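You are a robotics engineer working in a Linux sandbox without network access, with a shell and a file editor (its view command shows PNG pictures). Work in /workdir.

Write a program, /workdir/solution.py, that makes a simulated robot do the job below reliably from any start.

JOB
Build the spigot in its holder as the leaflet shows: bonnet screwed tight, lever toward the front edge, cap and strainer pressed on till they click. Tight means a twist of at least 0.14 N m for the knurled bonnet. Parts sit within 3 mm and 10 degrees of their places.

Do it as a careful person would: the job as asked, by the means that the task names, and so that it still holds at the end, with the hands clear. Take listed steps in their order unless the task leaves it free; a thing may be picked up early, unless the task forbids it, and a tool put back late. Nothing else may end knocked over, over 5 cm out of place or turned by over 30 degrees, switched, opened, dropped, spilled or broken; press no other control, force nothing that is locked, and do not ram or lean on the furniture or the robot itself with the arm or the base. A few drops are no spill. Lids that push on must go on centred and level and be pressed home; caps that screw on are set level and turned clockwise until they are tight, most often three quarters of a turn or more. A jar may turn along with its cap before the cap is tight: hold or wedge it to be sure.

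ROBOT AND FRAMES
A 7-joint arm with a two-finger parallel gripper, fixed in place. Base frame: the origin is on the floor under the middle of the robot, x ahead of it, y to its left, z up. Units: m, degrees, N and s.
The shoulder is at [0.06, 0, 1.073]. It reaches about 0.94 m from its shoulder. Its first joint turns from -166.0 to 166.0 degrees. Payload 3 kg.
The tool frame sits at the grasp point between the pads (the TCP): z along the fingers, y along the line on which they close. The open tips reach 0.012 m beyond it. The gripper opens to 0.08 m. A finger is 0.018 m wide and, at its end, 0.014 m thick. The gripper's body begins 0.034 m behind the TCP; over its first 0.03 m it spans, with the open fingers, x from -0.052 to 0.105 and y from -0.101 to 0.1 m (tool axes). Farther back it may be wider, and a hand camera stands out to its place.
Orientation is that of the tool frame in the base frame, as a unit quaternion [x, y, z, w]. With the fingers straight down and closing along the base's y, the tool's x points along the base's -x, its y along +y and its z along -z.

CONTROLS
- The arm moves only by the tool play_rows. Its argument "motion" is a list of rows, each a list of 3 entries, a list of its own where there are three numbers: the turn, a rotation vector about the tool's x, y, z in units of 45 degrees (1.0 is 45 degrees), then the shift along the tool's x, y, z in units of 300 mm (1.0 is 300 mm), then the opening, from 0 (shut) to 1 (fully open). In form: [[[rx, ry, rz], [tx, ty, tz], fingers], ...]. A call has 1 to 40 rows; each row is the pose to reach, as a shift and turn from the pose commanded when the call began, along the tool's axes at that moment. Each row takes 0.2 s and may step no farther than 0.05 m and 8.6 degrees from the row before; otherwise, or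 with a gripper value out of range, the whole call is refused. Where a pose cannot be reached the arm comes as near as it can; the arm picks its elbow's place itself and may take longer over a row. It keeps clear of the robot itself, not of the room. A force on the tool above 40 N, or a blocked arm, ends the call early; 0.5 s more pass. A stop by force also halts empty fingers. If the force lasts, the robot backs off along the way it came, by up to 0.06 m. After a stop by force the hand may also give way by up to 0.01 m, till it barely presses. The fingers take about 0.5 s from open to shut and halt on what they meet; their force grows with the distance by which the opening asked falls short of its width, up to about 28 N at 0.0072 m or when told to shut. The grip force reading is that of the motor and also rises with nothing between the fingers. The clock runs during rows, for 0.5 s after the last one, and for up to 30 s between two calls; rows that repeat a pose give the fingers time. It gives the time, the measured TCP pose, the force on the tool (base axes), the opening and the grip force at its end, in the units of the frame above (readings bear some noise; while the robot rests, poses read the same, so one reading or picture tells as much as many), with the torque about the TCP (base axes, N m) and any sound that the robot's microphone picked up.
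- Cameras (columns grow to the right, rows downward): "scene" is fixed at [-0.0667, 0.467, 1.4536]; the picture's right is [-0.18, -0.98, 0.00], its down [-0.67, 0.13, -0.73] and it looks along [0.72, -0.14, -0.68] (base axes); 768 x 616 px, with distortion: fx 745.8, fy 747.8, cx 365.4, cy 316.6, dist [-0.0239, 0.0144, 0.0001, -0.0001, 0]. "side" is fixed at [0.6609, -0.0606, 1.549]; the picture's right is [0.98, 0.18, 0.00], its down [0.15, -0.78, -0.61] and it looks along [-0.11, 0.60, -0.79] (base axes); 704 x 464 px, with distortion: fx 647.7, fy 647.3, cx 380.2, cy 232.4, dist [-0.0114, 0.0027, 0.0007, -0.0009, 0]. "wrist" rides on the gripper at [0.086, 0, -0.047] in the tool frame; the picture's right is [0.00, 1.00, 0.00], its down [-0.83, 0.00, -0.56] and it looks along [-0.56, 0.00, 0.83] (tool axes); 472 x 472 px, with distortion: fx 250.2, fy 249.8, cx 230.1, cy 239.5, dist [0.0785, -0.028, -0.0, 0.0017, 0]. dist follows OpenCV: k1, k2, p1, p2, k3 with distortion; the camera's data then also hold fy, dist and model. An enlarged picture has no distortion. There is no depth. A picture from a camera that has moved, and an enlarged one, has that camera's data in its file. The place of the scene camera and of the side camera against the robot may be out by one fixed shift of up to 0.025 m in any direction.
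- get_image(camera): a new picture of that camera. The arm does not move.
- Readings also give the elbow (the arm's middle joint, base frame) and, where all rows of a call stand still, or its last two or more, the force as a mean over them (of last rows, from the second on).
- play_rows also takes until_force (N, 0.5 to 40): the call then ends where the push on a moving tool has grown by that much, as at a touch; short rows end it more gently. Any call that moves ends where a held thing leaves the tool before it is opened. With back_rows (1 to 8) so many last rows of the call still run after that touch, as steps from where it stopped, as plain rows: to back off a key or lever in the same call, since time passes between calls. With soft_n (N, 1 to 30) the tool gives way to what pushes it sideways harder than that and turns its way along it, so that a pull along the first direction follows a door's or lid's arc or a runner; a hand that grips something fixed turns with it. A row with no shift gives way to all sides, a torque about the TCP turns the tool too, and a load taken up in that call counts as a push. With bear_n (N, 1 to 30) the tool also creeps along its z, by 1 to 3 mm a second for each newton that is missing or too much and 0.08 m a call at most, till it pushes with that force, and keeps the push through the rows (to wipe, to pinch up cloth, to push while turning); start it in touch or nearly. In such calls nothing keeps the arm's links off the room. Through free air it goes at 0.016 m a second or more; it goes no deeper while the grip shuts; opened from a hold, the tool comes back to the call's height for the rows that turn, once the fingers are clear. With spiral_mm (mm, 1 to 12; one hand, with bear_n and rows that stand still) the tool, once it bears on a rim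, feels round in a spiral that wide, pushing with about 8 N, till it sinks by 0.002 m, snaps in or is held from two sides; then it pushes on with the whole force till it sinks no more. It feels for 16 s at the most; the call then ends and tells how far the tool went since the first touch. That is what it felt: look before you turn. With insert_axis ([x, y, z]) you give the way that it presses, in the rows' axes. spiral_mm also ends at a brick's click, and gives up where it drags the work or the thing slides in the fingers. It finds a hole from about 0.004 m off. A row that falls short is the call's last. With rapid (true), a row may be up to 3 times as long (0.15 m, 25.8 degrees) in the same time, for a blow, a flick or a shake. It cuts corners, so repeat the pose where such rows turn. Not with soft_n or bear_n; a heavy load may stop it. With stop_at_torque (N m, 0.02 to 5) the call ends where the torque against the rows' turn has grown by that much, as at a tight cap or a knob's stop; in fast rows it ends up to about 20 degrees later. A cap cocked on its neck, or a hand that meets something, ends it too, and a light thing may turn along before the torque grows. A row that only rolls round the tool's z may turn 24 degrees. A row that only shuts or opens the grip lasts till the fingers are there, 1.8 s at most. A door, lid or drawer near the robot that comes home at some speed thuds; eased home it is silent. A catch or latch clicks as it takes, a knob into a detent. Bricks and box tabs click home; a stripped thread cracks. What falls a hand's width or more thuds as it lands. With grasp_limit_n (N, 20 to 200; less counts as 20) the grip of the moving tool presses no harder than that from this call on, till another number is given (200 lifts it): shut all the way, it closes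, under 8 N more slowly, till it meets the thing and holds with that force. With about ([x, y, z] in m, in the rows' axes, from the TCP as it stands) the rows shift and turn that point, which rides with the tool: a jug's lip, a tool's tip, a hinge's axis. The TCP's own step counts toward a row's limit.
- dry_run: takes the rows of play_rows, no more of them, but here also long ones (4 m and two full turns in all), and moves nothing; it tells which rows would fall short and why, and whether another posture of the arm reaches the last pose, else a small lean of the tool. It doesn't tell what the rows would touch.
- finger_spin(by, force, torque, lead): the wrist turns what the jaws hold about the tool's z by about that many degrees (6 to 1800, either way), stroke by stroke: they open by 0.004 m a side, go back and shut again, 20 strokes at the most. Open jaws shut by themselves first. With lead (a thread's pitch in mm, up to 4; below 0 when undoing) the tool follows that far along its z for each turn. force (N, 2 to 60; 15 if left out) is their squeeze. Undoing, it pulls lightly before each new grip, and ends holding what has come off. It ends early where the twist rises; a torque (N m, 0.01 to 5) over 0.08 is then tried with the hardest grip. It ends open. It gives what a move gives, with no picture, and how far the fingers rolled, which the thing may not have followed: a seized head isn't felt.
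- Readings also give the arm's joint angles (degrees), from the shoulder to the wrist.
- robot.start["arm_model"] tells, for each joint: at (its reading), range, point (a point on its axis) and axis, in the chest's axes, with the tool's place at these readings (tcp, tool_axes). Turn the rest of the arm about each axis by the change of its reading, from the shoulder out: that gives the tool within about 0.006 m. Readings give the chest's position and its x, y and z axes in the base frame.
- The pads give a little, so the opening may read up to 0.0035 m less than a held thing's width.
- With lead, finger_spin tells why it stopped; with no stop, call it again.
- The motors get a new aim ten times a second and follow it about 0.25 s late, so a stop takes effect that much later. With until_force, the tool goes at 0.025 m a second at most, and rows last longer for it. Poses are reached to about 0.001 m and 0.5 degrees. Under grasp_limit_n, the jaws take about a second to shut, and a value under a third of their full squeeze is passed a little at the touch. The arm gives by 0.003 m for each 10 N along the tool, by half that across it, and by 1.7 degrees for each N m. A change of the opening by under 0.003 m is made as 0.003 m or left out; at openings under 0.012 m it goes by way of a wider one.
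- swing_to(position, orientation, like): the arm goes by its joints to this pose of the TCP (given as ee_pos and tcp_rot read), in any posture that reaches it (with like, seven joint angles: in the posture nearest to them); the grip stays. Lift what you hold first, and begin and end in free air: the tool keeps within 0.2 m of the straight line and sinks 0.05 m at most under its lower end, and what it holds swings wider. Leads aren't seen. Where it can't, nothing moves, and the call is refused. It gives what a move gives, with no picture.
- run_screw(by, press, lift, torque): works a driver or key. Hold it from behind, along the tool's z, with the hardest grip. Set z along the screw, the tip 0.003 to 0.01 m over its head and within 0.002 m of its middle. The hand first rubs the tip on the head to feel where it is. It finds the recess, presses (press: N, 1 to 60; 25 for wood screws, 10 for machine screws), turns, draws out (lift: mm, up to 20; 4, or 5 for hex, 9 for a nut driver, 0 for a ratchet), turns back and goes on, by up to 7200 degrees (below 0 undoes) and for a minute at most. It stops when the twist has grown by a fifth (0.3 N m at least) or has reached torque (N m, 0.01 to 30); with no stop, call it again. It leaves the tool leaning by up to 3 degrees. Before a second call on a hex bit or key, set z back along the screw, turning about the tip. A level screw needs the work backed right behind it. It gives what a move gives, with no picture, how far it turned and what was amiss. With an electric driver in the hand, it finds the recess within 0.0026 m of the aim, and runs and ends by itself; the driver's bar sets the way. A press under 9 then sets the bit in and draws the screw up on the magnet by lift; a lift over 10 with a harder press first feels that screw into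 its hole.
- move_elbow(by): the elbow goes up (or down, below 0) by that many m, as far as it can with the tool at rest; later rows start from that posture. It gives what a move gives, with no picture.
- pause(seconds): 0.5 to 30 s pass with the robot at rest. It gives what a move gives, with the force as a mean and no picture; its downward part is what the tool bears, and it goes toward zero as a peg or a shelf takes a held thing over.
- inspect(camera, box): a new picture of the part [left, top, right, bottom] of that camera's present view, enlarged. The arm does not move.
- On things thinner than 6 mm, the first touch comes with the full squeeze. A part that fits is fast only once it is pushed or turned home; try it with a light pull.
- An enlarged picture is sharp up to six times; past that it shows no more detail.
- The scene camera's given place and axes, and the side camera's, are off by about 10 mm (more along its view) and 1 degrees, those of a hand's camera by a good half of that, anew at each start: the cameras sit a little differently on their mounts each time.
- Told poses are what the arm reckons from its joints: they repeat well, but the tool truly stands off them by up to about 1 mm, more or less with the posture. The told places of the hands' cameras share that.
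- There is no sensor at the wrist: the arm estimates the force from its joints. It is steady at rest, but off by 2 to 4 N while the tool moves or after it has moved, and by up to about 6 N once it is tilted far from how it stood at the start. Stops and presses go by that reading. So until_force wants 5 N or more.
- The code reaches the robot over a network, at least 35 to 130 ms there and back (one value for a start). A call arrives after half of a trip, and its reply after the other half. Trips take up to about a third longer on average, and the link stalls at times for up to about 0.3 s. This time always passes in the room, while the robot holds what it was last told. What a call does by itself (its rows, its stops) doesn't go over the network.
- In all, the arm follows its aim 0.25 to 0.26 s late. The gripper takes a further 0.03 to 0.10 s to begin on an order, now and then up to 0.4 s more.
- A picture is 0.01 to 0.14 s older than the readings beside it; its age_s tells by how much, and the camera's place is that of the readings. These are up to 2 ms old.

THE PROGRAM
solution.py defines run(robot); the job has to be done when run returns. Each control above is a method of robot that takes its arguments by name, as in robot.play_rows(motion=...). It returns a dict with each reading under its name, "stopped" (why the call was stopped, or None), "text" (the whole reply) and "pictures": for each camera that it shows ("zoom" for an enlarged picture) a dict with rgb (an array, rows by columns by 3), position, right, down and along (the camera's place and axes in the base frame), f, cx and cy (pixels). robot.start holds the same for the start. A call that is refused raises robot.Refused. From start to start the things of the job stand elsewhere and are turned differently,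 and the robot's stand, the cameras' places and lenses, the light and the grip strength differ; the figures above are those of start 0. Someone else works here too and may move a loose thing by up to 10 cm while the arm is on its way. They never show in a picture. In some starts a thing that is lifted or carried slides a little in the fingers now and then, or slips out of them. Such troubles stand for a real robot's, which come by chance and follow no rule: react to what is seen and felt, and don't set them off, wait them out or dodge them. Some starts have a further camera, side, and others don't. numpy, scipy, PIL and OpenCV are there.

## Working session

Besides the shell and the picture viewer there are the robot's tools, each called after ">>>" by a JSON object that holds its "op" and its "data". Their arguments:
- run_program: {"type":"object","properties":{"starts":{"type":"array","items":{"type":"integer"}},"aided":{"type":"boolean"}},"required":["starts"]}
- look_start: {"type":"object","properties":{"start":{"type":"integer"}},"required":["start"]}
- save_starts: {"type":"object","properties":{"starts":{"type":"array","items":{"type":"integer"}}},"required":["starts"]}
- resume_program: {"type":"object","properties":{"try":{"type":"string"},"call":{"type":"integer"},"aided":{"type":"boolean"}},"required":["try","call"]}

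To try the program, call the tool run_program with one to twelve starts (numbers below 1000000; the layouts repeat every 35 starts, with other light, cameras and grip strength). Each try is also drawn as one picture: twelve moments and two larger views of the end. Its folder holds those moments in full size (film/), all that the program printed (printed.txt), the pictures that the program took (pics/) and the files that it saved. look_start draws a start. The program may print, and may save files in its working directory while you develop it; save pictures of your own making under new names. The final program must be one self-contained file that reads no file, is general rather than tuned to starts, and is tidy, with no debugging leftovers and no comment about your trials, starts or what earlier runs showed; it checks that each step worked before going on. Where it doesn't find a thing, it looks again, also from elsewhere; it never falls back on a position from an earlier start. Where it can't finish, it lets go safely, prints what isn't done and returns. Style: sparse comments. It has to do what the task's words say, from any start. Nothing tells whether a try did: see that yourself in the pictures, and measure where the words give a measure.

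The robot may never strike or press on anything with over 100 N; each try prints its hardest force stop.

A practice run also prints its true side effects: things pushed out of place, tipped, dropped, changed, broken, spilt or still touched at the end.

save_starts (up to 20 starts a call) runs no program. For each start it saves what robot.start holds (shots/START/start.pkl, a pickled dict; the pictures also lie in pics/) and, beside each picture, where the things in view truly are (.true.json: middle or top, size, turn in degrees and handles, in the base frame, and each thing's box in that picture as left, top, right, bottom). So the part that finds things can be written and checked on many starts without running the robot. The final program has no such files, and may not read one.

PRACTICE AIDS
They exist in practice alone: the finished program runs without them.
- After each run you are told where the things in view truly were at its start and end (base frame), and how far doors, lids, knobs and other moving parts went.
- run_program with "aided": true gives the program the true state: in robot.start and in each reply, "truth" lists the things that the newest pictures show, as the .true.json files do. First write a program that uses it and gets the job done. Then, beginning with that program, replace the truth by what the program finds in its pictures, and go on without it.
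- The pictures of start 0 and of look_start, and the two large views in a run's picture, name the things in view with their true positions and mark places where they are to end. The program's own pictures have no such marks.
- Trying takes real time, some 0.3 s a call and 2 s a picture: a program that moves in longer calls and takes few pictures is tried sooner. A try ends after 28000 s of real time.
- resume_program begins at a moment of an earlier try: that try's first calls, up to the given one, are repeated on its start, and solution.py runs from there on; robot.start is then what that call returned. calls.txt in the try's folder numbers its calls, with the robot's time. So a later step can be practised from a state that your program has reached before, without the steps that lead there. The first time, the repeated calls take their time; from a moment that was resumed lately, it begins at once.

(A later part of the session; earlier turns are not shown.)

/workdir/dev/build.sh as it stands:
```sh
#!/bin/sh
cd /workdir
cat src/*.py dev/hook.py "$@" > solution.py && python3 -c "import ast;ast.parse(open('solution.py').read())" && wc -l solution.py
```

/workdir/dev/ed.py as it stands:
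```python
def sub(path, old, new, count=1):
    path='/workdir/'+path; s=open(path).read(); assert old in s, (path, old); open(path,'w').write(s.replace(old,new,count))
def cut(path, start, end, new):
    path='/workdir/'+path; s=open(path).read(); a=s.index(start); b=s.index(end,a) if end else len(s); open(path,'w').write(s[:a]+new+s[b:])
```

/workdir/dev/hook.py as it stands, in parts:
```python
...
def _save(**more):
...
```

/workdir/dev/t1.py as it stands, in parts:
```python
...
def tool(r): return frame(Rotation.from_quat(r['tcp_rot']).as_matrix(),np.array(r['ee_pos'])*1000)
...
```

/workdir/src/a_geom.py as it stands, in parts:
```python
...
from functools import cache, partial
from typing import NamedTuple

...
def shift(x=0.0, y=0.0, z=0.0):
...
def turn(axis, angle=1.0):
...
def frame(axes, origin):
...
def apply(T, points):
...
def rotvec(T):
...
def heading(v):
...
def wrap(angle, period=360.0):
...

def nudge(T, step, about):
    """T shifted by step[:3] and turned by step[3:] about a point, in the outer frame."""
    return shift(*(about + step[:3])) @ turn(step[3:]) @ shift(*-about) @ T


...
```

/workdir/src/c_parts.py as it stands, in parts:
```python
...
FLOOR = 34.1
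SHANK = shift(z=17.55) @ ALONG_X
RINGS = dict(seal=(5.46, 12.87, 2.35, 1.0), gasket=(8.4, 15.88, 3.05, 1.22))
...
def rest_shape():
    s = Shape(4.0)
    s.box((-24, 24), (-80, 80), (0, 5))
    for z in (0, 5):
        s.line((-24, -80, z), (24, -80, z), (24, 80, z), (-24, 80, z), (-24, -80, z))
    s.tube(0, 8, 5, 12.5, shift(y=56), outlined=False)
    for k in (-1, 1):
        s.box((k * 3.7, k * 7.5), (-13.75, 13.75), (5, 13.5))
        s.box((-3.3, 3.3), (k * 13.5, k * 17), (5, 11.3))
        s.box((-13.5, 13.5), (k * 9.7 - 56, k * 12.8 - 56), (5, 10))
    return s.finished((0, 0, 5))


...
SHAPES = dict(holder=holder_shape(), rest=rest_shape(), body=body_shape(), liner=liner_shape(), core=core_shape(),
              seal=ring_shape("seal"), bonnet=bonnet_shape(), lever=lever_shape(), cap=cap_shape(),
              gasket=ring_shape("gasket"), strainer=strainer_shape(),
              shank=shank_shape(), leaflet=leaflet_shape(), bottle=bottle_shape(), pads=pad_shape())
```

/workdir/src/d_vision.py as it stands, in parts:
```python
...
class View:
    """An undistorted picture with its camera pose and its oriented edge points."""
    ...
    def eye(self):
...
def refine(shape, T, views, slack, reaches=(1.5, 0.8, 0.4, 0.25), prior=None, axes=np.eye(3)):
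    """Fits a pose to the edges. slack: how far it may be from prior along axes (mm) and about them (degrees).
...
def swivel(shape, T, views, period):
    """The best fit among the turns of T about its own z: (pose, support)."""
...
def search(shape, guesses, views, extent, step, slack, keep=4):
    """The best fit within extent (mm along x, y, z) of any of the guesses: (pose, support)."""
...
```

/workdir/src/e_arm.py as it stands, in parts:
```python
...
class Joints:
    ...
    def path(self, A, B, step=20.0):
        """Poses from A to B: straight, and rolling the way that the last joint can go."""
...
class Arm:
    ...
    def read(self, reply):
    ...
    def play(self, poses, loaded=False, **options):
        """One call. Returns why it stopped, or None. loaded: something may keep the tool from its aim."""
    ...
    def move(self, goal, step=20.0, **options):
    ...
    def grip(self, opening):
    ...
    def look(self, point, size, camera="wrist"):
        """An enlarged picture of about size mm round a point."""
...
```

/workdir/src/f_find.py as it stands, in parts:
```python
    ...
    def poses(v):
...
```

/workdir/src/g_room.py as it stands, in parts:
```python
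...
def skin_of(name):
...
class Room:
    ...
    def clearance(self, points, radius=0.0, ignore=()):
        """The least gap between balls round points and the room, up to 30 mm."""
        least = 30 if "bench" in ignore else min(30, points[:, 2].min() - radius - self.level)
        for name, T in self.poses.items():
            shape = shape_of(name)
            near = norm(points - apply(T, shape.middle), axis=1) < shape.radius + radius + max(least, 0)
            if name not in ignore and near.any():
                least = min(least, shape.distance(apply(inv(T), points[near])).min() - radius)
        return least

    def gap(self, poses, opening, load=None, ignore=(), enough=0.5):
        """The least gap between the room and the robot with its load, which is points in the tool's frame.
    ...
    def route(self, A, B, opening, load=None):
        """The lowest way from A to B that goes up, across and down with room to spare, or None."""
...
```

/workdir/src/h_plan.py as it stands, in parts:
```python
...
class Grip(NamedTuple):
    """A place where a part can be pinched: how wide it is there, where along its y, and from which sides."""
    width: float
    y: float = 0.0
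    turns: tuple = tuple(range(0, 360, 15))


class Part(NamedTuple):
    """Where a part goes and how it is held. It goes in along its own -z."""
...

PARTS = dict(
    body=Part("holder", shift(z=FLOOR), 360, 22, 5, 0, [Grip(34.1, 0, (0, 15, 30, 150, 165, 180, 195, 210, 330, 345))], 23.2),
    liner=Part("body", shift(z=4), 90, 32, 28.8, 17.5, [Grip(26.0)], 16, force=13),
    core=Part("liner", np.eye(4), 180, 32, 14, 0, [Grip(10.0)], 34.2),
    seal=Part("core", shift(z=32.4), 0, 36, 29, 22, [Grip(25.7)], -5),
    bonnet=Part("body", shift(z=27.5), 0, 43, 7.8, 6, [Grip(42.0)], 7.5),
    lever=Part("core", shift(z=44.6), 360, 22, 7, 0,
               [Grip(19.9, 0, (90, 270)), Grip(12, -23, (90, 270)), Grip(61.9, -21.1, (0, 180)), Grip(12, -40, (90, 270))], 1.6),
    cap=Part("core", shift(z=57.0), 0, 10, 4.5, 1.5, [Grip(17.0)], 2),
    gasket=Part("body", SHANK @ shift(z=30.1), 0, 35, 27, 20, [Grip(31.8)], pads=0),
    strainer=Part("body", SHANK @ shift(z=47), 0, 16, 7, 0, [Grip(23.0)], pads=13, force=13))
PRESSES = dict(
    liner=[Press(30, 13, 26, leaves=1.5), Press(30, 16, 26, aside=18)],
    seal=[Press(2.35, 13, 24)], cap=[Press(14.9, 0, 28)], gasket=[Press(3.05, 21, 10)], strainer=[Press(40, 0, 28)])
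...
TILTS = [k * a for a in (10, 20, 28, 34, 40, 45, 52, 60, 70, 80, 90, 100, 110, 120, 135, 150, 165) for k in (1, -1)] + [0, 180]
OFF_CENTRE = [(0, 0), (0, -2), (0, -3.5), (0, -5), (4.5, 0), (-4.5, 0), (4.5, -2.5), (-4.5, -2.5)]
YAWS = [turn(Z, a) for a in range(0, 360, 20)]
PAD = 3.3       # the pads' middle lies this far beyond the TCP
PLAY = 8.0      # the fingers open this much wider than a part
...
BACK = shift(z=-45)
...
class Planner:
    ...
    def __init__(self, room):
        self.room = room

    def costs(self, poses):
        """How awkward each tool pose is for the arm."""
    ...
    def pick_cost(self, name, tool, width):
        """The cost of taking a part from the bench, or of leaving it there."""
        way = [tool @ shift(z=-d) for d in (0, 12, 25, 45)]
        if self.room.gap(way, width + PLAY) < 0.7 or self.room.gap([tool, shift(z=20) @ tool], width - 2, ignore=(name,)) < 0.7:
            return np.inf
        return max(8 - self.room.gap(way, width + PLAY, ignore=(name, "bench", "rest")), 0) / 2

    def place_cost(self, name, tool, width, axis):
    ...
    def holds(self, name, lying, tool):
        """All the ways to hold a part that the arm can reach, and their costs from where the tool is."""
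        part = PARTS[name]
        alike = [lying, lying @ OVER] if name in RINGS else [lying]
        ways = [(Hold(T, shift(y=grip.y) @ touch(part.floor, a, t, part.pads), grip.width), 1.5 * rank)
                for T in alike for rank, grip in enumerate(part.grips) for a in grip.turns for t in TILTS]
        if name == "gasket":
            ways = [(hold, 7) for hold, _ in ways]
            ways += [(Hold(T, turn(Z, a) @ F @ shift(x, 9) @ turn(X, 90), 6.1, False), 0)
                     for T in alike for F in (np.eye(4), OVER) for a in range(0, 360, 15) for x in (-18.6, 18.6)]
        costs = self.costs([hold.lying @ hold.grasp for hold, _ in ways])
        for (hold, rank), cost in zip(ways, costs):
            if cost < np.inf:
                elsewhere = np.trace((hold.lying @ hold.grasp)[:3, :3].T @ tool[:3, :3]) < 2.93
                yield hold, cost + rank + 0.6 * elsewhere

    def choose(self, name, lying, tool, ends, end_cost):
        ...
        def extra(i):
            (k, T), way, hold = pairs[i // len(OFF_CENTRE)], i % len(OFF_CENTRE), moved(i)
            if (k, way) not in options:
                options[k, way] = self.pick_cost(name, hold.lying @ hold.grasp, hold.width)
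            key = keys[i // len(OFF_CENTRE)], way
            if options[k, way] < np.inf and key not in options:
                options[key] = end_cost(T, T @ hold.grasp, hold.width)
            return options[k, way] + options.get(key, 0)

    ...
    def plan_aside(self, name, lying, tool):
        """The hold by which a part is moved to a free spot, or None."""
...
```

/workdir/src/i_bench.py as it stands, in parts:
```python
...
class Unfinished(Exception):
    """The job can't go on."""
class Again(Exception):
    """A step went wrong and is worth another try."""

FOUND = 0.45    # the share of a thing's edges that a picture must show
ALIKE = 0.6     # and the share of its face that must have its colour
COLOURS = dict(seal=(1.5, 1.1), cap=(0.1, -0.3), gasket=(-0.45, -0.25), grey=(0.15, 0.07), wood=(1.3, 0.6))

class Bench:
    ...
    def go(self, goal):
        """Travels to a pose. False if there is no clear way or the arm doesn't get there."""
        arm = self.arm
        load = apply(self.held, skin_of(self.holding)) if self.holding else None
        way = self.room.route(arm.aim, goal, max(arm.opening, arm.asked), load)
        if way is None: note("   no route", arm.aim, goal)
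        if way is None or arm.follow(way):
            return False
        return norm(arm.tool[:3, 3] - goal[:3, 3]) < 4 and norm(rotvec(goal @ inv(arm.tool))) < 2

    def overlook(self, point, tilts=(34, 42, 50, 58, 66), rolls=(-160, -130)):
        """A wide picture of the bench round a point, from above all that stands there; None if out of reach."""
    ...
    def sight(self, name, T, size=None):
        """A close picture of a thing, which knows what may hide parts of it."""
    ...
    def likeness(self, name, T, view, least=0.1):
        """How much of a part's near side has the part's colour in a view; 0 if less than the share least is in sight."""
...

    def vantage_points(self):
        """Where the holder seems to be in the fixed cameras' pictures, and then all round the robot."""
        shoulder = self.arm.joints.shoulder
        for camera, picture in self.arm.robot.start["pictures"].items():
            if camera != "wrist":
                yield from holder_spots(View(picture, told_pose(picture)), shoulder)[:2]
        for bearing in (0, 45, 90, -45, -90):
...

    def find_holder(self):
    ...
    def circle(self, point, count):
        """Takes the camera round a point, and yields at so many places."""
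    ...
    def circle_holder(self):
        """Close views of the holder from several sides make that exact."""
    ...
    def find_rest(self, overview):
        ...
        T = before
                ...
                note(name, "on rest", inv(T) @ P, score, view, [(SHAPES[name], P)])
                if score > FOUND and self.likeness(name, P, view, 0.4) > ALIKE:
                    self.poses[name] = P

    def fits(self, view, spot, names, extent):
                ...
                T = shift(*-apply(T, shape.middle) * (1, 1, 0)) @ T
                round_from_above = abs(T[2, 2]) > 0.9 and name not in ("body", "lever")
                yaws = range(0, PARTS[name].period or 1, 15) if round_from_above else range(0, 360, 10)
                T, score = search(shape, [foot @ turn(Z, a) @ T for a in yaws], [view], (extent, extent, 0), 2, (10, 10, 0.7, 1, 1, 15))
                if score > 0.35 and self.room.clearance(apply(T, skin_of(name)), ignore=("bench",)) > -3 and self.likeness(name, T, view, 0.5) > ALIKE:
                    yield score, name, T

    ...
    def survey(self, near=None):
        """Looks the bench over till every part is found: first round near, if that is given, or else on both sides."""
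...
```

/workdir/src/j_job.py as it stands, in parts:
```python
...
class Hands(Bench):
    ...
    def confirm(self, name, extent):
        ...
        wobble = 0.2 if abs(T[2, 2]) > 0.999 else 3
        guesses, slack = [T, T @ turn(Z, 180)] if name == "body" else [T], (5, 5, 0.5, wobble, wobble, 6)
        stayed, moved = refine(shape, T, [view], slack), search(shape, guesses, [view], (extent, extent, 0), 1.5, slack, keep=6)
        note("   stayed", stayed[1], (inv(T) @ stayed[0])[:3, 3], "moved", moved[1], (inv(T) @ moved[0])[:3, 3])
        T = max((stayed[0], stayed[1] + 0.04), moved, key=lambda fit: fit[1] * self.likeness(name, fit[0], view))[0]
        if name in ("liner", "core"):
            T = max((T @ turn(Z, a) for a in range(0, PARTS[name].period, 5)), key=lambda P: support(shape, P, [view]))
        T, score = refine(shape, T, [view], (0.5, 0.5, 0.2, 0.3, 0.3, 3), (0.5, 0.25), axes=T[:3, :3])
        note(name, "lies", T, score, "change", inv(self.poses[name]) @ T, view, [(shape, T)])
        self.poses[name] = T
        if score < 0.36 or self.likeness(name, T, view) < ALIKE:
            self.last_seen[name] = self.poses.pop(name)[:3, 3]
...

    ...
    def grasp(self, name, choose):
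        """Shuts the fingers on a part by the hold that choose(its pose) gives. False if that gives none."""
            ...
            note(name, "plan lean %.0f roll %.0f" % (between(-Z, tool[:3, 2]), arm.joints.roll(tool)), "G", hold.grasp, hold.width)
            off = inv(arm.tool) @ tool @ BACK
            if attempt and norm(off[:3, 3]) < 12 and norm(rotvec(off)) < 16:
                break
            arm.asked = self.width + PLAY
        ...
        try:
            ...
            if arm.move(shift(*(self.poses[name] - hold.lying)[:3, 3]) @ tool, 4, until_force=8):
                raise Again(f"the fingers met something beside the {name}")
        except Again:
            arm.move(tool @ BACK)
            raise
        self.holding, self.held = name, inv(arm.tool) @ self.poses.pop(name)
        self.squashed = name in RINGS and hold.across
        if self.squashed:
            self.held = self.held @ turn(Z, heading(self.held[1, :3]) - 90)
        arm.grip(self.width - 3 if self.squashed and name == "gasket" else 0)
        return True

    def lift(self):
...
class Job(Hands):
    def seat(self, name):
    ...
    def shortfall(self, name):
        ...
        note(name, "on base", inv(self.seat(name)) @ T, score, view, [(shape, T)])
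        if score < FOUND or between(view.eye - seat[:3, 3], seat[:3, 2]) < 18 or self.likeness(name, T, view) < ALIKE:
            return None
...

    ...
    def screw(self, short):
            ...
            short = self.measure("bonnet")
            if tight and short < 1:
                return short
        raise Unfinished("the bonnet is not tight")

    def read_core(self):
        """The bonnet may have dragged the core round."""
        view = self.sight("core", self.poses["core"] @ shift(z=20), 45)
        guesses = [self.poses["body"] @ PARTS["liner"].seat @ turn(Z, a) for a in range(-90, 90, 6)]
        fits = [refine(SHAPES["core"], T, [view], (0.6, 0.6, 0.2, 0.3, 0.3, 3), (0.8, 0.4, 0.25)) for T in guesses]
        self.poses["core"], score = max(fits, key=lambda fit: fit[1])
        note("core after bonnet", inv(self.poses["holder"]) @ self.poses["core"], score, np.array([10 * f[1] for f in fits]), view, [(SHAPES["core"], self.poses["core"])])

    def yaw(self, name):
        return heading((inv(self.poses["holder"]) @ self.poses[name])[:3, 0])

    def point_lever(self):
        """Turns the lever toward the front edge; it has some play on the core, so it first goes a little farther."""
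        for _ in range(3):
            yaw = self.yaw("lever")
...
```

```bash
cd /workdir; rm -f .gitignore; mkdir -p dev/old; cp -r src dev/old/src_042; python3 - <<'E'
exec(open('dev/ed.py').read())
H='src/h_plan.py'
sub(H,'''    """A place where a part can be pinched: how wide it is there, where along its y, and from which sides."""
    width: float
''','''    """A place where a part can be pinched: how wide it is there, over which heights, where along its y, and from which sides."""
    width: float
    span: tuple
''')
cut(H,'PARTS = dict(','PRESSES = dict(','''PARTS = dict(
    body=Part("holder", shift(z=FLOOR), 360, 22, 5, 0, [Grip(34.1, (1, 35), 0, (0, 15, 30, 150, 165, 180, 195, 210, 330, 345))], 23.2),
    liner=Part("body", shift(z=4), 90, 32, 28.8, 17.5, [Grip(26.0, (1, 29.5))], 16, force=13),
    core=Part("liner", np.eye(4), 180, 32, 14, 0, [Grip(10.0, (30, 44.3))], 34.2),
    seal=Part("core", shift(z=32.4), 0, 36, 29, 22, [Grip(25.7, (-2.3, 2.3))], -5),
    bonnet=Part("body", shift(z=27.5), 0, 43, 7.8, 6, [Grip(42.0, (0, 20))], 7.5),
    lever=Part("core", shift(z=44.6), 360, 22, 7, 0,
               [Grip(19.9, (0, 12), 0, (90, 270)), Grip(12, (0, 12), -23, (90, 270)),
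                Grip(61.9, (0, 12), -21.1, (0, 180)), Grip(12, (0, 12), -40, (90, 270))], 1.6),
    cap=Part("core", shift(z=57.0), 0, 10, 4.5, 1.5, [Grip(17.0, (0, 12.4))], 2),
    gasket=Part("body", SHANK @ shift(z=30.1), 0, 35, 27, 20, [Grip(31.8, (-3, 3))], pads=0),
    strainer=Part("body", SHANK @ shift(z=47), 0, 16, 7, 0, [Grip(23.0, (0, 16))], pads=13, force=13))
''')
sub(H,'OFF_CENTRE = [(0, 0), (0, -2), (0, -3.5), (0, -5),','OFF_CENTRE = [(0, 0), (0, -1.5), (0, -2.9), (0, -4), (0, -5),')
sub(H,'''    width: float
    across: bool = True     # the whole part is between the fingers, not only its wall
''','''    grip: Grip
    across: bool = True     # the whole part is between the fingers, not only its wall

    @property
    def width(self):
        return self.grip.width

    def firm(self):
        """Whether enough of the part lies on the pads."""
        low, high = self.grip.span
        x, _, z = apply(inv(self.grasp), np.linspace((0, self.grip.y, low), (0, self.grip.y, high), 40)).T
        return not self.across or np.mean((abs(x) < 8.3) & (abs(z - PAD) < 8.3)) * (high - low) > 3.6
''')
sub(H,'part.pads), grip.width), 1.5 * rank)','part.pads), grip), 1.5 * rank)')
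sub(H,'turn(X, 90), 6.1, False), 0)','turn(X, 90), Grip(6.1, (-3, 3)), False), 0)')
sub(H,'options[k, way] = self.pick_cost(name, hold.lying @ hold.grasp, hold.width)','options[k, way] = self.pick_cost(name, hold.lying @ hold.grasp, hold.width) if hold.firm() else np.inf')
sub(H,'''        self.room = room

    def costs''','''        self.room, self.failures = room, []

    def costs''')
sub(H,'''        return max(8 - self.room.gap(way, width + PLAY, ignore=(name, "bench", "rest")), 0) / 2
''','''        failed = sum(near(T, tool, 2, 12) for T in self.failures)
        return max(8 - self.room.gap(way, width + PLAY, ignore=(name, "bench", "rest")), 0) / 2 + 3 * failed
''')
sub('src/a_geom.py','def nudge(','''def near(A, B, distance, angle):
    return norm((A - B)[:3, 3]) < distance and norm(rotvec(A @ inv(B))) < angle


def nudge(''')
sub('src/g_room.py','points[:, 2].min() - radius - self.level)','points[:, 2].min() - radius - self.level + 0.5)')
sub('src/c_parts.py','(5, 11.3))','(5, 13))')
B='src/i_bench.py'
sub(B,'norm(arm.tool[:3, 3] - goal[:3, 3]) < 4 and norm(rotvec(goal @ inv(arm.tool))) < 2','near(arm.tool, goal, 4, 2)')
sub(B,'''FOUND = 0.45    # the share of a thing's edges that a picture must show
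ALIKE = 0.6     # and the share of its face that must have its colour
''','''FOUND = 0.45    # the share of a thing's edges that a picture must show
''')
sub(B,'''    def vantage_points(''','''    def credible(self, name, T, score, view, least=0.1):
        """Glossy parts mirror other colours, so the better the edges fit, the less is asked of the colour."""
        return score > 0.36 and self.likeness(name, T, view, least) > np.clip(1.1 - score, 0.3, 0.6)

    def vantage_points(''')
sub(B,'if score > FOUND and self.likeness(name, P, view, 0.4) > ALIKE:','if score > FOUND and self.credible(name, P, score, view, 0.4):')
sub(B,'''                if score > 0.35 and self.room.clearance(apply(T, skin_of(name)), ignore=("bench",)) > -3 and self.likeness(name, T, view, 0.5) > ALIKE:
''','''                if score > 0.3 and round_from_above and PARTS[name].period:
                    T, score = swivel(shape, T, [view], PARTS[name].period)
                if self.credible(name, T, score, view, 0.5) and self.room.clearance(apply(T, skin_of(name)), ignore=("bench",)) > -3:
''')
sub(B,'''round_from_above = abs(T[2, 2]) > 0.9 and name not in ("body", "lever")
                yaws = range(0, PARTS[name].period or 1, 15) if round_from_above else range(0, 360, 10)''','''upright = abs(T[2, 2]) > 0.9
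                yaws = range(0, (PARTS[name].period or 1) if upright else 360, 10)''')
sub(B,'round_from_above and','upright and')
J='src/j_job.py'
cut(J,'        guesses, slack = [T, T @ turn(Z, 180)]','        note("   stayed"','''        slack = 5, 5, 0.5, wobble, wobble, 6
        stayed, moved = refine(shape, T, [view], slack), search(shape, [T], [view], (extent, extent, 0), 1.5, slack, keep=6)
''')
cut(J,'        if name in ("liner", "core"):','        note(name, "lies"','''        T, score = swivel(shape, T, [view], PARTS[name].period)
''')
sub(J,'if score < 0.36 or self.likeness(name, T, view) < ALIKE:','if not self.credible(name, T, score, view):')
sub(J,'< 18 or self.likeness(name, T, view) < ALIKE:','< 18 or not self.credible(name, T, score, view):')
sub(J,'''            off = inv(arm.tool) @ tool @ BACK
            if attempt and norm(off[:3, 3]) < 12 and norm(rotvec(off)) < 16:
''','''            if attempt and near(arm.tool, tool @ BACK, 12, 16):
''')
cut(J,'''                raise Again(f"the fingers met something beside''','''        self.squashed = name in RINGS''','''                raise Again(f"the fingers met something beside the {name}")
            arm.grip(self.width - 3 if hold.across and name == "gasket" else 0)
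            if arm.opening > self.width + 0.7:
                arm.grip(self.width + PLAY)
                raise Again(f"the fingers caught more than the {name}")
        except Again:
            self.planner.failures.append(tool)
            arm.move(tool @ BACK)
            raise
        self.holding, self.held = name, inv(arm.tool) @ self.poses.pop(name)
''')
sub(J,'''        arm.grip(self.width - 3 if self.squashed and name == "gasket" else 0)
''','')
cut(J,'    def read_core(','    def yaw(','''    def read_core(self):
        """The bonnet may have dragged the core round."""
        guesses = [self.seat("core") @ turn(Z, a) for a in range(0, 180, 6)]
        for _ in chain([None], self.circle(apply(guesses[0], 50 * Z), 4)):
            view = self.sight("core", guesses[0] @ shift(z=20), 45)
            T = search(SHAPES["core"], guesses, [view], (2, 2, 1.5), 0.5, (0.6, 0.6, 0.5, 0.3, 0.3, 3), keep=8)[0]
            T, score = swivel(SHAPES["core"], T, [view], 180)
            note("core after bonnet", inv(self.poses["holder"]) @ T, score, view, [(SHAPES["core"], T)])
            if score > 0.58:
                self.poses["core"] = frame(T[:3, :3], guesses[0][:3, 3])
                return
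        raise Unfinished("the core's flats can't be made out")

''')
sub(J,'''            if tight and short < 1:
                return short
''','''            if tight and short < 1:
                centring = shift(*(self.poses["bonnet"] - self.seat("bonnet"))[:2, 3])
                self.poses.update({name: centring @ self.poses[name] for name in self.built})
                self.poses["bonnet"] = self.seat("bonnet")
                return short
''')
sub('src/a_geom.py','from typing','from itertools import chain\nfrom typing')
E
grep -n "ALIKE" src/*.py; cat > dev/t32.py <<'E'
# replay read_core
exec(open('dev/lib.py').read())
import re
def note(*a):
    if a[0].startswith('core after'): print('   new',a[1][:3,3].round(1),'yaw %.1f'%heading(a[1][:3,0]),'%.2f'%a[2])
for run in sys.argv[1:]:
    D=pickle.load(open(f'runs/{run}/log.pkl','rb'))['views']
    def V(i):
        d=D[i]; v=View(dict(rgb=cv2.imdecode(d['png'],1),f=d['f'],cx=d['centre'][0],cy=d['centre'][1]),d['pose']); v.tool=d['tool']; return v
    job=Job.__new__(Job); job.built=[]
    class A: pass
    job.arm=A(); job.circle=lambda *a:[]
    for line in open(f'runs/{run}/notes.txt'):
        m=re.match(r'c\d+ core after bonnet (\[.*?\] \S+).*#(\d+)',line)
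        if not m: continue
        i=int(m[2]); job.poses=dict(D[i]['poses']); job.arm.look=lambda *a:V(i); job.arm.opening=D[i]['opening']; job.holding=None
        print(run,m[1],[t['yaw'] for t in D[i]['truth'] or [] if 'core' in t['name']],round(heading(job.poses['holder'][:3,0])),end='')
        try: job.read_core()
        except Unfinished: pass
E
export OMP_NUM_THREADS=1; python3 dev/t32.py 042_start9 042_start5 042_start7 042_start8 042_start10 042_start11 041_start0 041_start1 041_start3 & python3 dev/t27.py 'body|cap' 042_start8 042_start11 > /tmp/o2; wait; cat /tmp/o2
```

```text
042_start9 [-0.46 -0.07 38.37 | 0.2 0.0 2.9] 0.27 [88.0] 0   new [-1.6 -0.1 38.1] yaw 86.7 0.83
042_start5 [-1.4 0.5 38.3 | z -0.001 -0.006 1.000 yaw 86.7] 0.72 [88.0] 0   new [-1.4  1.  37.6] yaw 86.2 0.74
042_start7 [-0.01 -0.01 38.27 | 0.2 0.2 -8.1] 0.74 [-2.0] 0   new [ 0.   0.2 37.9] yaw 171.6 0.74
042_start8 [-0.2 -0.3 38.2 | z 0.003 -0.003 1.000 yaw 72.5] 0.81 [-109.0] 0   new [-0.2 -0.1 38.2] yaw -107.3 0.80
042_start10 [-1.9 0.3 38.3 | z -0.002 -0.004 1.000 yaw 87.6] 0.80 [45.0] -45   new [-1.9  0.4 38.3] yaw 88.1 0.79
042_start11 [0.7 0.1 38.3 | z 0.002 -0.001 1.000 yaw -90.4] 0.77 [-90.0] 0   new [ 0.9  0.7 37.8] yaw 89.5 0.80
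041_start0 [0.7 0.2 38.0 | z 0.005 -0.003 1.000 yaw 63.5] 0.80 [22.0] -44   new [ 0.5  0.5 37.3] yaw 67.4 0.82
041_start1 [0.2 0.3 38.2 | z -0.001 -0.006 1.000 yaw -41.2] 0.81 [-42.0] 0   new [ 0.2  0.4 38. ] yaw 138.8 0.83
041_start3 [1.4 -0.1 38.1 | z 0.002 -0.005 1.000 yaw -85.2] 0.74 [91.0] 0   new [ 1.2  0.4 37.5] yaw 88.7 0.77
042_start8
26 body old 0.45 -0.20 0.19 0.08 | stayed 0.45 [-0.2  0.2  0.1] moved 0.45 [-0.2  0.2  0.1] => 0.72 [-0.2  0.2  0.1]
27 body old 0.54 0.43 0.23 -0.23 | stayed 0.53 [ 0.5  0.3 -0.2] moved 0.53 [ 0.5  0.3 -0.2] => 0.76 [ 0.2  0.1 -0.1]
127 cap old 0.88 0.03 -0.24 0.16 | stayed 0.89 [ 0.  -0.2  0.1] moved 0.89 [ 0.  -0.2  0.1] => 0.88 [ 0.  -0.2  0.2]
128 cap old 0.92 -0.25 0.46 -0.28 | stayed 0.92 [-0.3  0.4 -0.3] moved 0.92 [-0.3  0.4 -0.3] => 0.92 [-0.2  0.5 -0.3]
042_start11
24 body old 0.83 0.38 0.05 0.37 | stayed 0.83 [0.4 0.1 0.3] moved 0.83 [0.4 0.1 0.3] => 0.83 [0.4 0.  0.4]
25 body old 0.76 0.22 -0.31 0.03 | stayed 0.76 [ 0.2 -0.3  0. ] moved 0.76 [ 0.2 -0.3  0. ] => 0.76 [ 0.2 -0.3  0. ]
133 cap old 0.84 0.08 0.09 -0.05 | stayed 0.83 [ 0.1  0.1 -0. ] moved 0.83 [ 0.1  0.1 -0. ] => 0.83 [ 0.1  0.1 -0.1]
134 cap old 0.92 -0.00 -0.39 0.36 | stayed 0.92 [-0.  -0.4  0.3] moved 0.92 [-0.  -0.4  0.3] => 0.92 [-0.  -0.4  0.4]
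137 cap old 0.84 -0.11 0.30 -0.08 | stayed 0.84 [-0.1  0.3 -0.1] moved 0.84 [-0.1  0.3 -0.1] => 0.84 [-0.1  0.3 -0.1]
138 cap old 0.92 -0.11 -0.13 0.30 | stayed 0.92 [-0.1 -0.1  0.3] moved 0.92 [-0.1 -0.1  0.3] => 0.92 [-0.1 -0.1  0.3]
141 cap old 0.85 -0.14 -0.08 -0.20 | stayed 0.84 [-0.1 -0.1 -0.2] moved 0.84 [-0.1 -0.1 -0.2] => 0.85 [-0.1 -0.1 -0.2]
142 cap old 0.91 -0.09 0.02 0.27 | stayed 0.91 [-0.1  0.   0.3] moved 0.91 [-0.1  0.   0.3] => 0.91 [-0.1  0.   0.3]
145 cap old 0.84 -0.26 0.03 -0.01 | stayed 0.84 [-0.3  0.  -0. ] moved 0.84 [-0.3  0.  -0. ] => 0.84 [-0.3  0.  -0. ]
146 cap old 0.90 -0.31 -0.09 -0.05 | stayed 0.90 [-0.3 -0.1 -0.1] moved 0.90 [-0.3 -0.1 -0. ] => 0.90 [-0.3 -0.1 -0.1]
```

```bash
cd /workdir; python3 - <<'E'
exec(open('dev/ed.py').read())
sub('src/j_job.py','''                self.poses["core"] = frame(T[:3, :3], guesses[0][:3, 3])
''','''                self.poses["core"] = T
                self.poses["core"] = self.seat("core") @ turn(Z, wrap(self.yaw("core"), 180) - self.yaw("liner"))
''')
E
cat > dev/run_d1.py <<'E'


def let_fall(job, way, k):
    arm = job.arm
    k = min(k, len(way) - 1)
    way = (way + way[-1:] * 3)[:k + 3]
    rows = arm.rows(way)
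    for r in rows[k:]: r[2] = min(1.0, (job.width + 14) / 80)
    arm.asked = job.width + 14
    arm.read(arm.robot.play_rows(motion=rows)); arm.aim = arm.tool
    arm.play([arm.aim] * 4)


def run(robot):
    job = Job(robot); arm = job.arm
    rng = np.random.default_rng(int(abs(robot.start['pictures']['wrist']['f']) * 1000))
    drops = []
    try:
        job.find_holder(); job.survey(); job.circle_holder()
        for name in ['seal', 'gasket', 'strainer', 'cap', 'lever', 'bonnet', 'core', 'liner', 'body']:
            try:
                if name not in job.poses: continue
                origin = job.poses[name]
                if not job.grasp(name, lambda T: job.planner.plan_aside(name, T, arm.tool)): continue
                job.lift()
                goal = frame(arm.tool[:3, :3], apply(job.poses['holder'], (0, 0, 135)))
                way = job.room.route(arm.aim, goal, arm.opening, apply(job.held, skin_of(name)))
                if way is None: way = arm.joints.path(arm.aim, shift(z=80) @ arm.aim, 25)
                k = int(rng.choice([2, 3, 3, 4, 5, 6, 8]))
                let_fall(job, way, k)
                job.holding = None; at = arm.tool[:3, 3]
                ov = job.overlook(np.r_[at[:2], job.room.level])
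                t = [t for t in arm.reply['truth'] if t['name'].split()[1] == name and norm(np.array(t['centre']) * 1000 - at) < 500]
                note('dropped', name, k, 'from', origin[:3, 3], 'at', at, t and (t[0]['centre'], t[0]['yaw'], t[0]['tilt']))
                if not t: continue
                spot = np.array(t[0]['centre']) * 1000 + rng.uniform(-15, 15, 3) * (1, 1, 0); spot[2] = job.room.level + 10
                views = [arm.look(spot, 150).index for _ in job.circle(spot, 3)]
                drops.append(dict(name=name, at=at, truth=t[0], spot=spot, overview=ov.index, views=views, poses=dict(job.poses), bench=job.bench, level=job.room.level))
            except Again as e:
                note('AGAIN', e); job.holding = None
    except Exception as e:
        note('FAILED', _tb.format_exc()); print('FAILED', repr(e))
    _save(drops=drops)
E
dev/build.sh dev/run_d1.py
```

```text
2001 solution.py
```

>>> {"op": "run_program", "data": {"starts": [0,1,3,5,7,9,12,13], "aided": true}}

```text
start 0: the program ran to its end; ended at 343 s after 174 calls; force stops 0; side effects: none; picture: runs/043_start0/film.png
truly, at the start (base frame, m): spigot body middle [0.444, 0.559, 0.758], turned 1.0 degrees; valve liner middle [0.666, 0.426, 0.755], turned 46.0 degrees; valve core middle [0.471, 0.409, 0.773], turned 50.0 degrees; stem seal middle [0.716, 0.389, 0.755], turned -30.0 degrees; spigot lever middle [0.52, 0.323, 0.746], turned -6.0 degrees; shank gasket middle [0.688, 0.341, 0.762], turned -120.0 degrees; knurled bonnet middle [0.524, 0.61, 0.75], turned -38.0 degrees; stem cap middle [0.528, 0.395, 0.748], turned -14.0 degrees; mesh strainer middle [0.663, 0.289, 0.757], turned 136.0 degrees
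truly, at the end (base frame, m): spigot body middle [0.515, 0.519, 0.758], turned 1.0 degrees; valve liner middle [0.678, 0.434, 0.755], turned 45.0 degrees; valve core middle [0.494, 0.462, 0.75], turned 17.0 degrees; stem seal middle [0.61, 0.327, 0.742], turned -61.0 degrees; spigot lever middle [0.521, 0.393, 0.746], turned 126.0 degrees; shank gasket middle [0.617, 0.424, 0.756], turned -121.0 degrees; knurled bonnet middle [0.545, 0.565, 0.75], turned 139.0 degrees; stem cap middle [0.577, 0.356, 0.748], turned -13.0 degrees; mesh strainer middle [0.68, 0.394, 0.751], turned -48.0 degrees; gift bottle middle [0.37, 0.691, 0.812], turned -45.0 degrees; gift bottle middle [0.31, 0.631, 0.812], turned -70.0 degrees; gift bottle middle [0.43, 0.751, 0.812], turned -20.0 degrees; parts rest middle [0.688, 0.34, 0.748], turned -30.0 degrees; spigot leaflet middle [0.768, 0.691, 0.873], turned -31.0 degrees; carrying handle middle [0.163, 0.722, 0.761], turned 45.0 degrees; carrier base middle [0.247, 0.806, 0.746], turned -45.0 degrees

start 1: the program ran to its end; ended at 353 s after 185 calls; force stops 0; side effects: spigot cap on the floor; picture: runs/043_start1/film.png
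truly, at the start (base frame, m): spigot body middle [0.653, 0.496, 0.758], turned -120.0 degrees; valve liner middle [0.29, 0.452, 0.755], turned 67.0 degrees; valve core middle [0.29, 0.674, 0.773], turned 54.0 degrees; stem seal middle [0.566, 0.662, 0.755], turned -12.0 degrees; spigot lever middle [0.382, 0.438, 0.746], turned -75.0 degrees; shank gasket middle [0.555, 0.608, 0.762], turned -102.0 degrees; knurled bonnet middle [0.326, 0.524, 0.75], turned -165.0 degrees; stem cap middle [0.506, 0.473, 0.748], turned 111.0 degrees; mesh strainer middle [0.548, 0.551, 0.757], turned 155.0 degrees
truly, at the end (base frame, m): spigot body middle [0.53, 0.515, 0.761], turned -138.0 degrees; valve liner middle [0.344, 0.463, 0.753], turned 48.0 degrees; valve core middle [0.364, 0.663, 0.75], turned 133.0 degrees; stem seal middle [0.568, 0.664, 0.756], turned -11.0 degrees; spigot lever middle [0.449, 0.465, 0.746], turned -175.0 degrees; shank gasket middle [0.475, 0.526, 0.748], turned -173.0 degrees; knurled bonnet middle [0.374, 0.54, 0.75], turned -165.0 degrees; stem cap middle [0.288, 0.346, 0.008], turned -15.0 degrees; mesh strainer middle [0.441, 0.554, 0.794], turned -101.0 degrees; parts rest middle [0.555, 0.61, 0.748], turned -12.0 degrees; spigot leaflet middle [0.434, 0.869, 0.873], turned 8.0 degrees; gift bottle middle [0.123, 0.55, 0.812], turned 0.0 degrees; gift bottle middle [0.123, 0.465, 0.812], turned -25.0 degrees; mint infuser middle [0.895, 0.555, 0.763], turned 0.0 degrees; berry infuser middle [0.895, 0.465, 0.763], turned 0.0 degrees; gift bottle middle [0.123, 0.635, 0.812], turned 25.0 degrees

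start 3: the program ran to its end; ended at 298 s after 139 calls; force stops 0; side effects: none; picture: runs/043_start3/film.png
truly, at the start (base frame, m): spigot body middle [0.257, 0.546, 0.758], turned 146.0 degrees; valve liner middle [0.497, 0.438, 0.755], turned -149.0 degrees; valve core middle [0.545, 0.731, 0.773], turned -152.0 degrees; stem seal middle [0.578, 0.659, 0.755], turned -20.0 degrees; spigot lever middle [0.423, 0.487, 0.746], turned 26.0 degrees; shank gasket middle [0.56, 0.607, 0.762], turned -110.0 degrees; knurled bonnet middle [0.347, 0.607, 0.75], turned 176.0 degrees; stem cap middle [0.546, 0.422, 0.748], turned 66.0 degrees; mesh strainer middle [0.545, 0.552, 0.757], turned 147.0 degrees; gift bottle middle [0.123, 0.515, 0.812], turned -25.0 degrees; gift bottle middle [0.123, 0.6, 0.812], turned 0.0 degrees; carrying handle middle [-0.045, 0.476, 0.761], turned 90.0 degrees; handle rest middle [-0.045, 0.475, 0.749], turned 0.0 degrees; gift bottle middle [0.123, 0.685, 0.812], turned 25.0 degrees
truly, at the end (base frame, m):

start 5: the program ran to its end; ended at 317 s after 153 calls; force stops 0; side effects: none; picture: runs/043_start5/film.png
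truly, at the start (base frame, m): spigot body middle [0.395, 0.411, 0.758], turned -135.0 degrees; valve liner middle [0.566, 0.37, 0.755], turned -1.0 degrees; valve core middle [0.43, 0.582, 0.773], turned 110.0 degrees; stem seal middle [0.69, 0.58, 0.755], turned -2.0 degrees; spigot lever middle [0.492, 0.348, 0.746], turned -33.0 degrees; shank gasket middle [0.688, 0.524, 0.762], turned -92.0 degrees; knurled bonnet middle [0.529, 0.634, 0.75], turned -94.0 degrees; stem cap middle [0.611, 0.485, 0.748], turned 35.0 degrees; mesh strainer middle [0.691, 0.467, 0.757], turned 165.0 degrees
truly, at the end (base frame, m): spigot body middle [0.441, 0.442, 0.758], turned -136.0 degrees; valve liner middle [0.541, 0.436, 0.757], turned -5.0 degrees; valve core middle [0.403, 0.587, 0.75], turned 61.0 degrees; stem seal middle [0.691, 0.581, 0.755], turned 0.0 degrees; spigot lever middle [0.52, 0.427, 0.751], turned 5.0 degrees; shank gasket middle [1.036, 0.455, 0.756], turned -9.0 degrees; knurled bonnet middle [0.529, 0.634, 0.75], turned -94.0 degrees; stem cap middle [0.626, 0.467, 0.748], turned 33.0 degrees; mesh strainer middle [0.559, 0.62, 0.751], turned -36.0 degrees; gift bottle middle [0.223, 0.415, 0.812], turned -25.0 degrees; gift bottle middle [0.223, 0.5, 0.812], turned 0.0 degrees; gift bottle middle [0.223, 0.585, 0.812], turned 25.0 degrees; parts rest middle [0.689, 0.525, 0.748], turned -1.0 degrees; spigot leaflet middle [0.5, 0.825, 0.873], turned 4.0 degrees; carrying handle middle [0.055, 0.376, 0.761], turned 90.0 degrees; carrier base middle [0.055, 0.495, 0.746], turned 0.0 degrees

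start 7: the program ran to its end; ended at 323 s after 165 calls; force stops 0; side effects: spigot liner on the floor; picture: runs/043_start7/film.png
truly, at the start (base frame, m): spigot body middle [0.257, 0.46, 0.758], turned -36.0 degrees; valve liner middle [0.207, 0.544, 0.755], turned -84.0 degrees; valve core middle [0.352, 0.426, 0.773], turned 18.0 degrees; stem seal middle [0.51, 0.672, 0.755], turned -7.0 degrees; spigot lever middle [0.434, 0.41, 0.746], turned 122.0 degrees; shank gasket middle [0.502, 0.617, 0.762], turned -97.0 degrees; knurled bonnet middle [0.332, 0.609, 0.75], turned 169.0 degrees; stem cap middle [0.56, 0.479, 0.748], turned -8.0 degrees; mesh strainer middle [0.5, 0.56, 0.757], turned 159.0 degrees
truly, at the end (base frame, m): spigot body middle [0.3, 0.494, 0.758], turned -36.0 degrees; valve liner middle [1.318, 0.213, 0.013], turned 59.0 degrees; valve core middle [0.32, 0.444, 0.75], turned 89.0 degrees; stem seal middle [0.509, 0.672, 0.755], turned -7.0 degrees; spigot lever middle [0.456, 0.557, 0.746], turned -8.0 degrees; shank gasket middle [0.11, 0.485, 0.756], turned 20.0 degrees; knurled bonnet middle [0.264, 0.567, 0.761], turned -76.0 degrees; stem cap middle [0.567, 0.472, 0.748], turned -11.0 degrees; mesh strainer middle [0.552, 0.483, 0.751], turned -44.0 degrees; gift bottle middle [0.073, 0.465, 0.812], turned -25.0 degrees; gift bottle middle [0.073, 0.55, 0.812], turned 0.0 degrees; parts rest middle [0.503, 0.617, 0.748], turned -7.0 degrees; gift bottle middle [0.073, 0.635, 0.812], turned 25.0 degrees; spigot leaflet middle [0.359, 0.88, 0.873], turned -9.0 degrees; carrying handle middle [-0.095, 0.426, 0.761], turned 90.0 degrees; handle rest middle [-0.095, 0.425, 0.749], turned 0.0 degrees

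start 9: the program ran to its end; ended at 342 s after 168 calls; force stops 0; side effects: none; picture: runs/043_start9/film.png
truly, at the start (base frame, m): spigot body middle [0.456, 0.64, 0.758], turned -64.0 degrees; valve liner middle [0.284, 0.475, 0.755], turned -13.0 degrees; valve core middle [0.317, 0.528, 0.773], turned 124.0 degrees; stem seal middle [0.548, 0.603, 0.755], turned 21.0 degrees; spigot lever middle [0.532, 0.412, 0.746], turned 74.0 degrees; shank gasket middle [0.568, 0.551, 0.762], turned -69.0 degrees; knurled bonnet middle [0.376, 0.526, 0.75], turned -28.0 degrees; stem cap middle [0.634, 0.403, 0.748], turned 29.0 degrees; mesh strainer middle [0.592, 0.5, 0.757], turned -172.0 degrees; gift bottle middle [0.173, 0.5, 0.812], turned 0.0 degrees; gift bottle middle [0.173, 0.415, 0.812], turned -25.0 degrees; gift bottle middle [0.173, 0.585, 0.812], turned 25.0 degrees; carrier base middle [0.005, 0.495, 0.746], turned 0.0 degrees; carrying handle middle [0.005, 0.376, 0.761], turned 90.0 degrees; handle rest middle [0.005, 0.375, 0.749], turned 0.0 degrees; handle knob middle [-0.055, 0.6, 0.75], turned 0.0 degrees
truly, at the end (base frame, m): spigot body middle [0.458, 0.635, 0.758], turned -66.0 degrees; valve liner middle [0.279, 0.556, 0.755], turned -14.0 degrees; valve core middle [0.328, 0.497, 0.75], turned 110.0 degrees; stem seal middle [0.549, 0.603, 0.755], turned 21.0 degrees; spigot lever middle [0.516, 0.419, 0.746], turned -77.0 degrees; shank gasket middle [0.528, 0.671, 0.756], turned 84.0 degrees; knurled bonnet middle [0.463, 0.509, 0.806], turned -28.0 degrees; stem cap middle [0.481, 0.507, 0.782], turned 29.0 degrees; mesh strainer middle [0.533, 0.473, 0.751], turned 29.0 degrees; parts rest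 middle [0.569, 0.551, 0.748], turned 21.0 degrees; spigot leaflet middle [0.474, 0.848, 0.873], turned -5.0 degrees; gift bottle middle [0.173, 0.585, 0.812], turned 25.0 degrees; gift bottle middle [0.173, 0.5, 0.812], turned 0.0 degrees; gift bottle middle [0.173, 0.415, 0.812], turned -25.0 degrees

start 12: the program ran to its end; ended at 392 s after 206 calls; force stops 0; side effects: none; picture: runs/043_start12/film.png
truly, at the start (base frame, m): spigot body middle [0.373, 0.364, 0.758], turned 88.0 degrees; valve liner middle [0.527, 0.647, 0.755], turned 34.0 degrees; valve core middle [0.375, 0.518, 0.773], turned 94.0 degrees; stem seal middle [0.595, 0.524, 0.755], turned 27.0 degrees; spigot lever middle [0.543, 0.342, 0.746], turned -115.0 degrees; shank gasket middle [0.62, 0.475, 0.762], turned -63.0 degrees; knurled bonnet middle [0.288, 0.618, 0.75], turned 151.0 degrees; stem cap middle [0.615, 0.346, 0.748], turned 137.0 degrees; mesh strainer middle [0.65, 0.426, 0.757], turned -167.0 degrees; gift bottle middle [0.173, 0.415, 0.812], turned -25.0 degrees; gift bottle middle [0.173, 0.5, 0.812], turned 0.0 degrees; gift bottle middle [0.173, 0.585, 0.812], turned 25.0 degrees; parts rest middle [0.621, 0.474, 0.748], turned 27.0 degrees
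truly, at the end (base frame, m): spigot body middle [0.4, 0.41, 0.758], turned 84.0 degrees; valve liner middle [0.493, 0.553, 0.763], turned 36.0 degrees; valve core middle [0.327, 0.42, 0.75], turned -126.0 degrees; stem seal middle [0.477, 0.506, 0.776], turned -110.0 degrees; spigot lever middle [0.519, 0.389, 0.746], turned -115.0 degrees; shank gasket middle [0.571, 0.479, 0.743], turned 70.0 degrees; knurled bonnet middle [0.284, 0.597, 0.75], turned 151.0 degrees; stem cap middle [0.611, 0.422, 0.748], turned 114.0 degrees; mesh strainer middle [0.54, 0.513, 0.751], turned -54.0 degrees; gift bottle middle [0.173, 0.415, 0.812], turned -25.0 degrees; gift bottle middle [0.173, 0.5, 0.812], turned 0.0 degrees; parts rest middle [0.621, 0.474, 0.748], turned 27.0 degrees; gift bottle middle [0.173, 0.585, 0.812], turned 25.0 degrees; carrying handle middle [0.005, 0.376, 0.761], turned 90.0 degrees; handle rest middle [0.005, 0.375, 0.749], turned 0.0 degrees; carrier base middle [0.005, 0.495, 0.746], turned 0.0 degrees

start 13: the program ran to its end; ended at 351 s after 174 calls; force stops 0; side effects: spigot gasket on the floor; picture: runs/043_start13/film.png
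truly, at the start (base frame, m): spigot body middle [0.314, 0.473, 0.758], turned -118.0 degrees; valve liner middle [0.512, 0.605, 0.755], turned -125.0 degrees; valve core middle [0.299, 0.566, 0.773], turned 113.0 degrees; stem seal middle [0.592, 0.618, 0.755], turned 3.0 degrees; spigot lever middle [0.47, 0.439, 0.746], turned -135.0 degrees; shank gasket middle [0.595, 0.563, 0.762], turned -87.0 degrees; knurled bonnet middle [0.226, 0.656, 0.75], turned -86.0 degrees; stem cap middle [0.509, 0.503, 0.748], turned -164.0 degrees; mesh strainer middle [0.603, 0.506, 0.757], turned 170.0 degrees
truly, at the end (base frame, m): spigot body middle [0.347, 0.509, 0.758], turned -118.0 degrees; valve liner middle [0.512, 0.606, 0.755], turned -124.0 degrees; valve core middle [0.344, 0.579, 0.773], turned 113.0 degrees; stem seal middle [0.592, 0.618, 0.755], turned 3.0 degrees; spigot lever middle [0.449, 0.518, 0.746], turned -134.0 degrees; shank gasket middle [0.244, -0.871, 0.016], turned -90.0 degrees; knurled bonnet middle [0.225, 0.651, 0.75], turned -86.0 degrees; stem cap middle [0.641, 0.462, 0.748], turned 155.0 degrees; mesh strainer middle [0.544, 0.599, 0.751], turned -77.0 degrees; gift bottle middle [0.123, 0.515, 0.812], turned -25.0 degrees; gift bottle middle [0.123, 0.6, 0.812], turned 0.0 degrees; parts rest middle [0.596, 0.562, 0.748], turned 3.0 degrees; gift bottle middle [0.123, 0.685, 0.812], turned 25.0 degrees; spigot leaflet middle [0.411, 0.813, 0.873], turned 1.0 degrees; carrying handle middle [-0.045, 0.476, 0.761], turned 90.0 degrees; handle rest middle [-0.045, 0.475, 0.749], turned 0.0 degrees
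```

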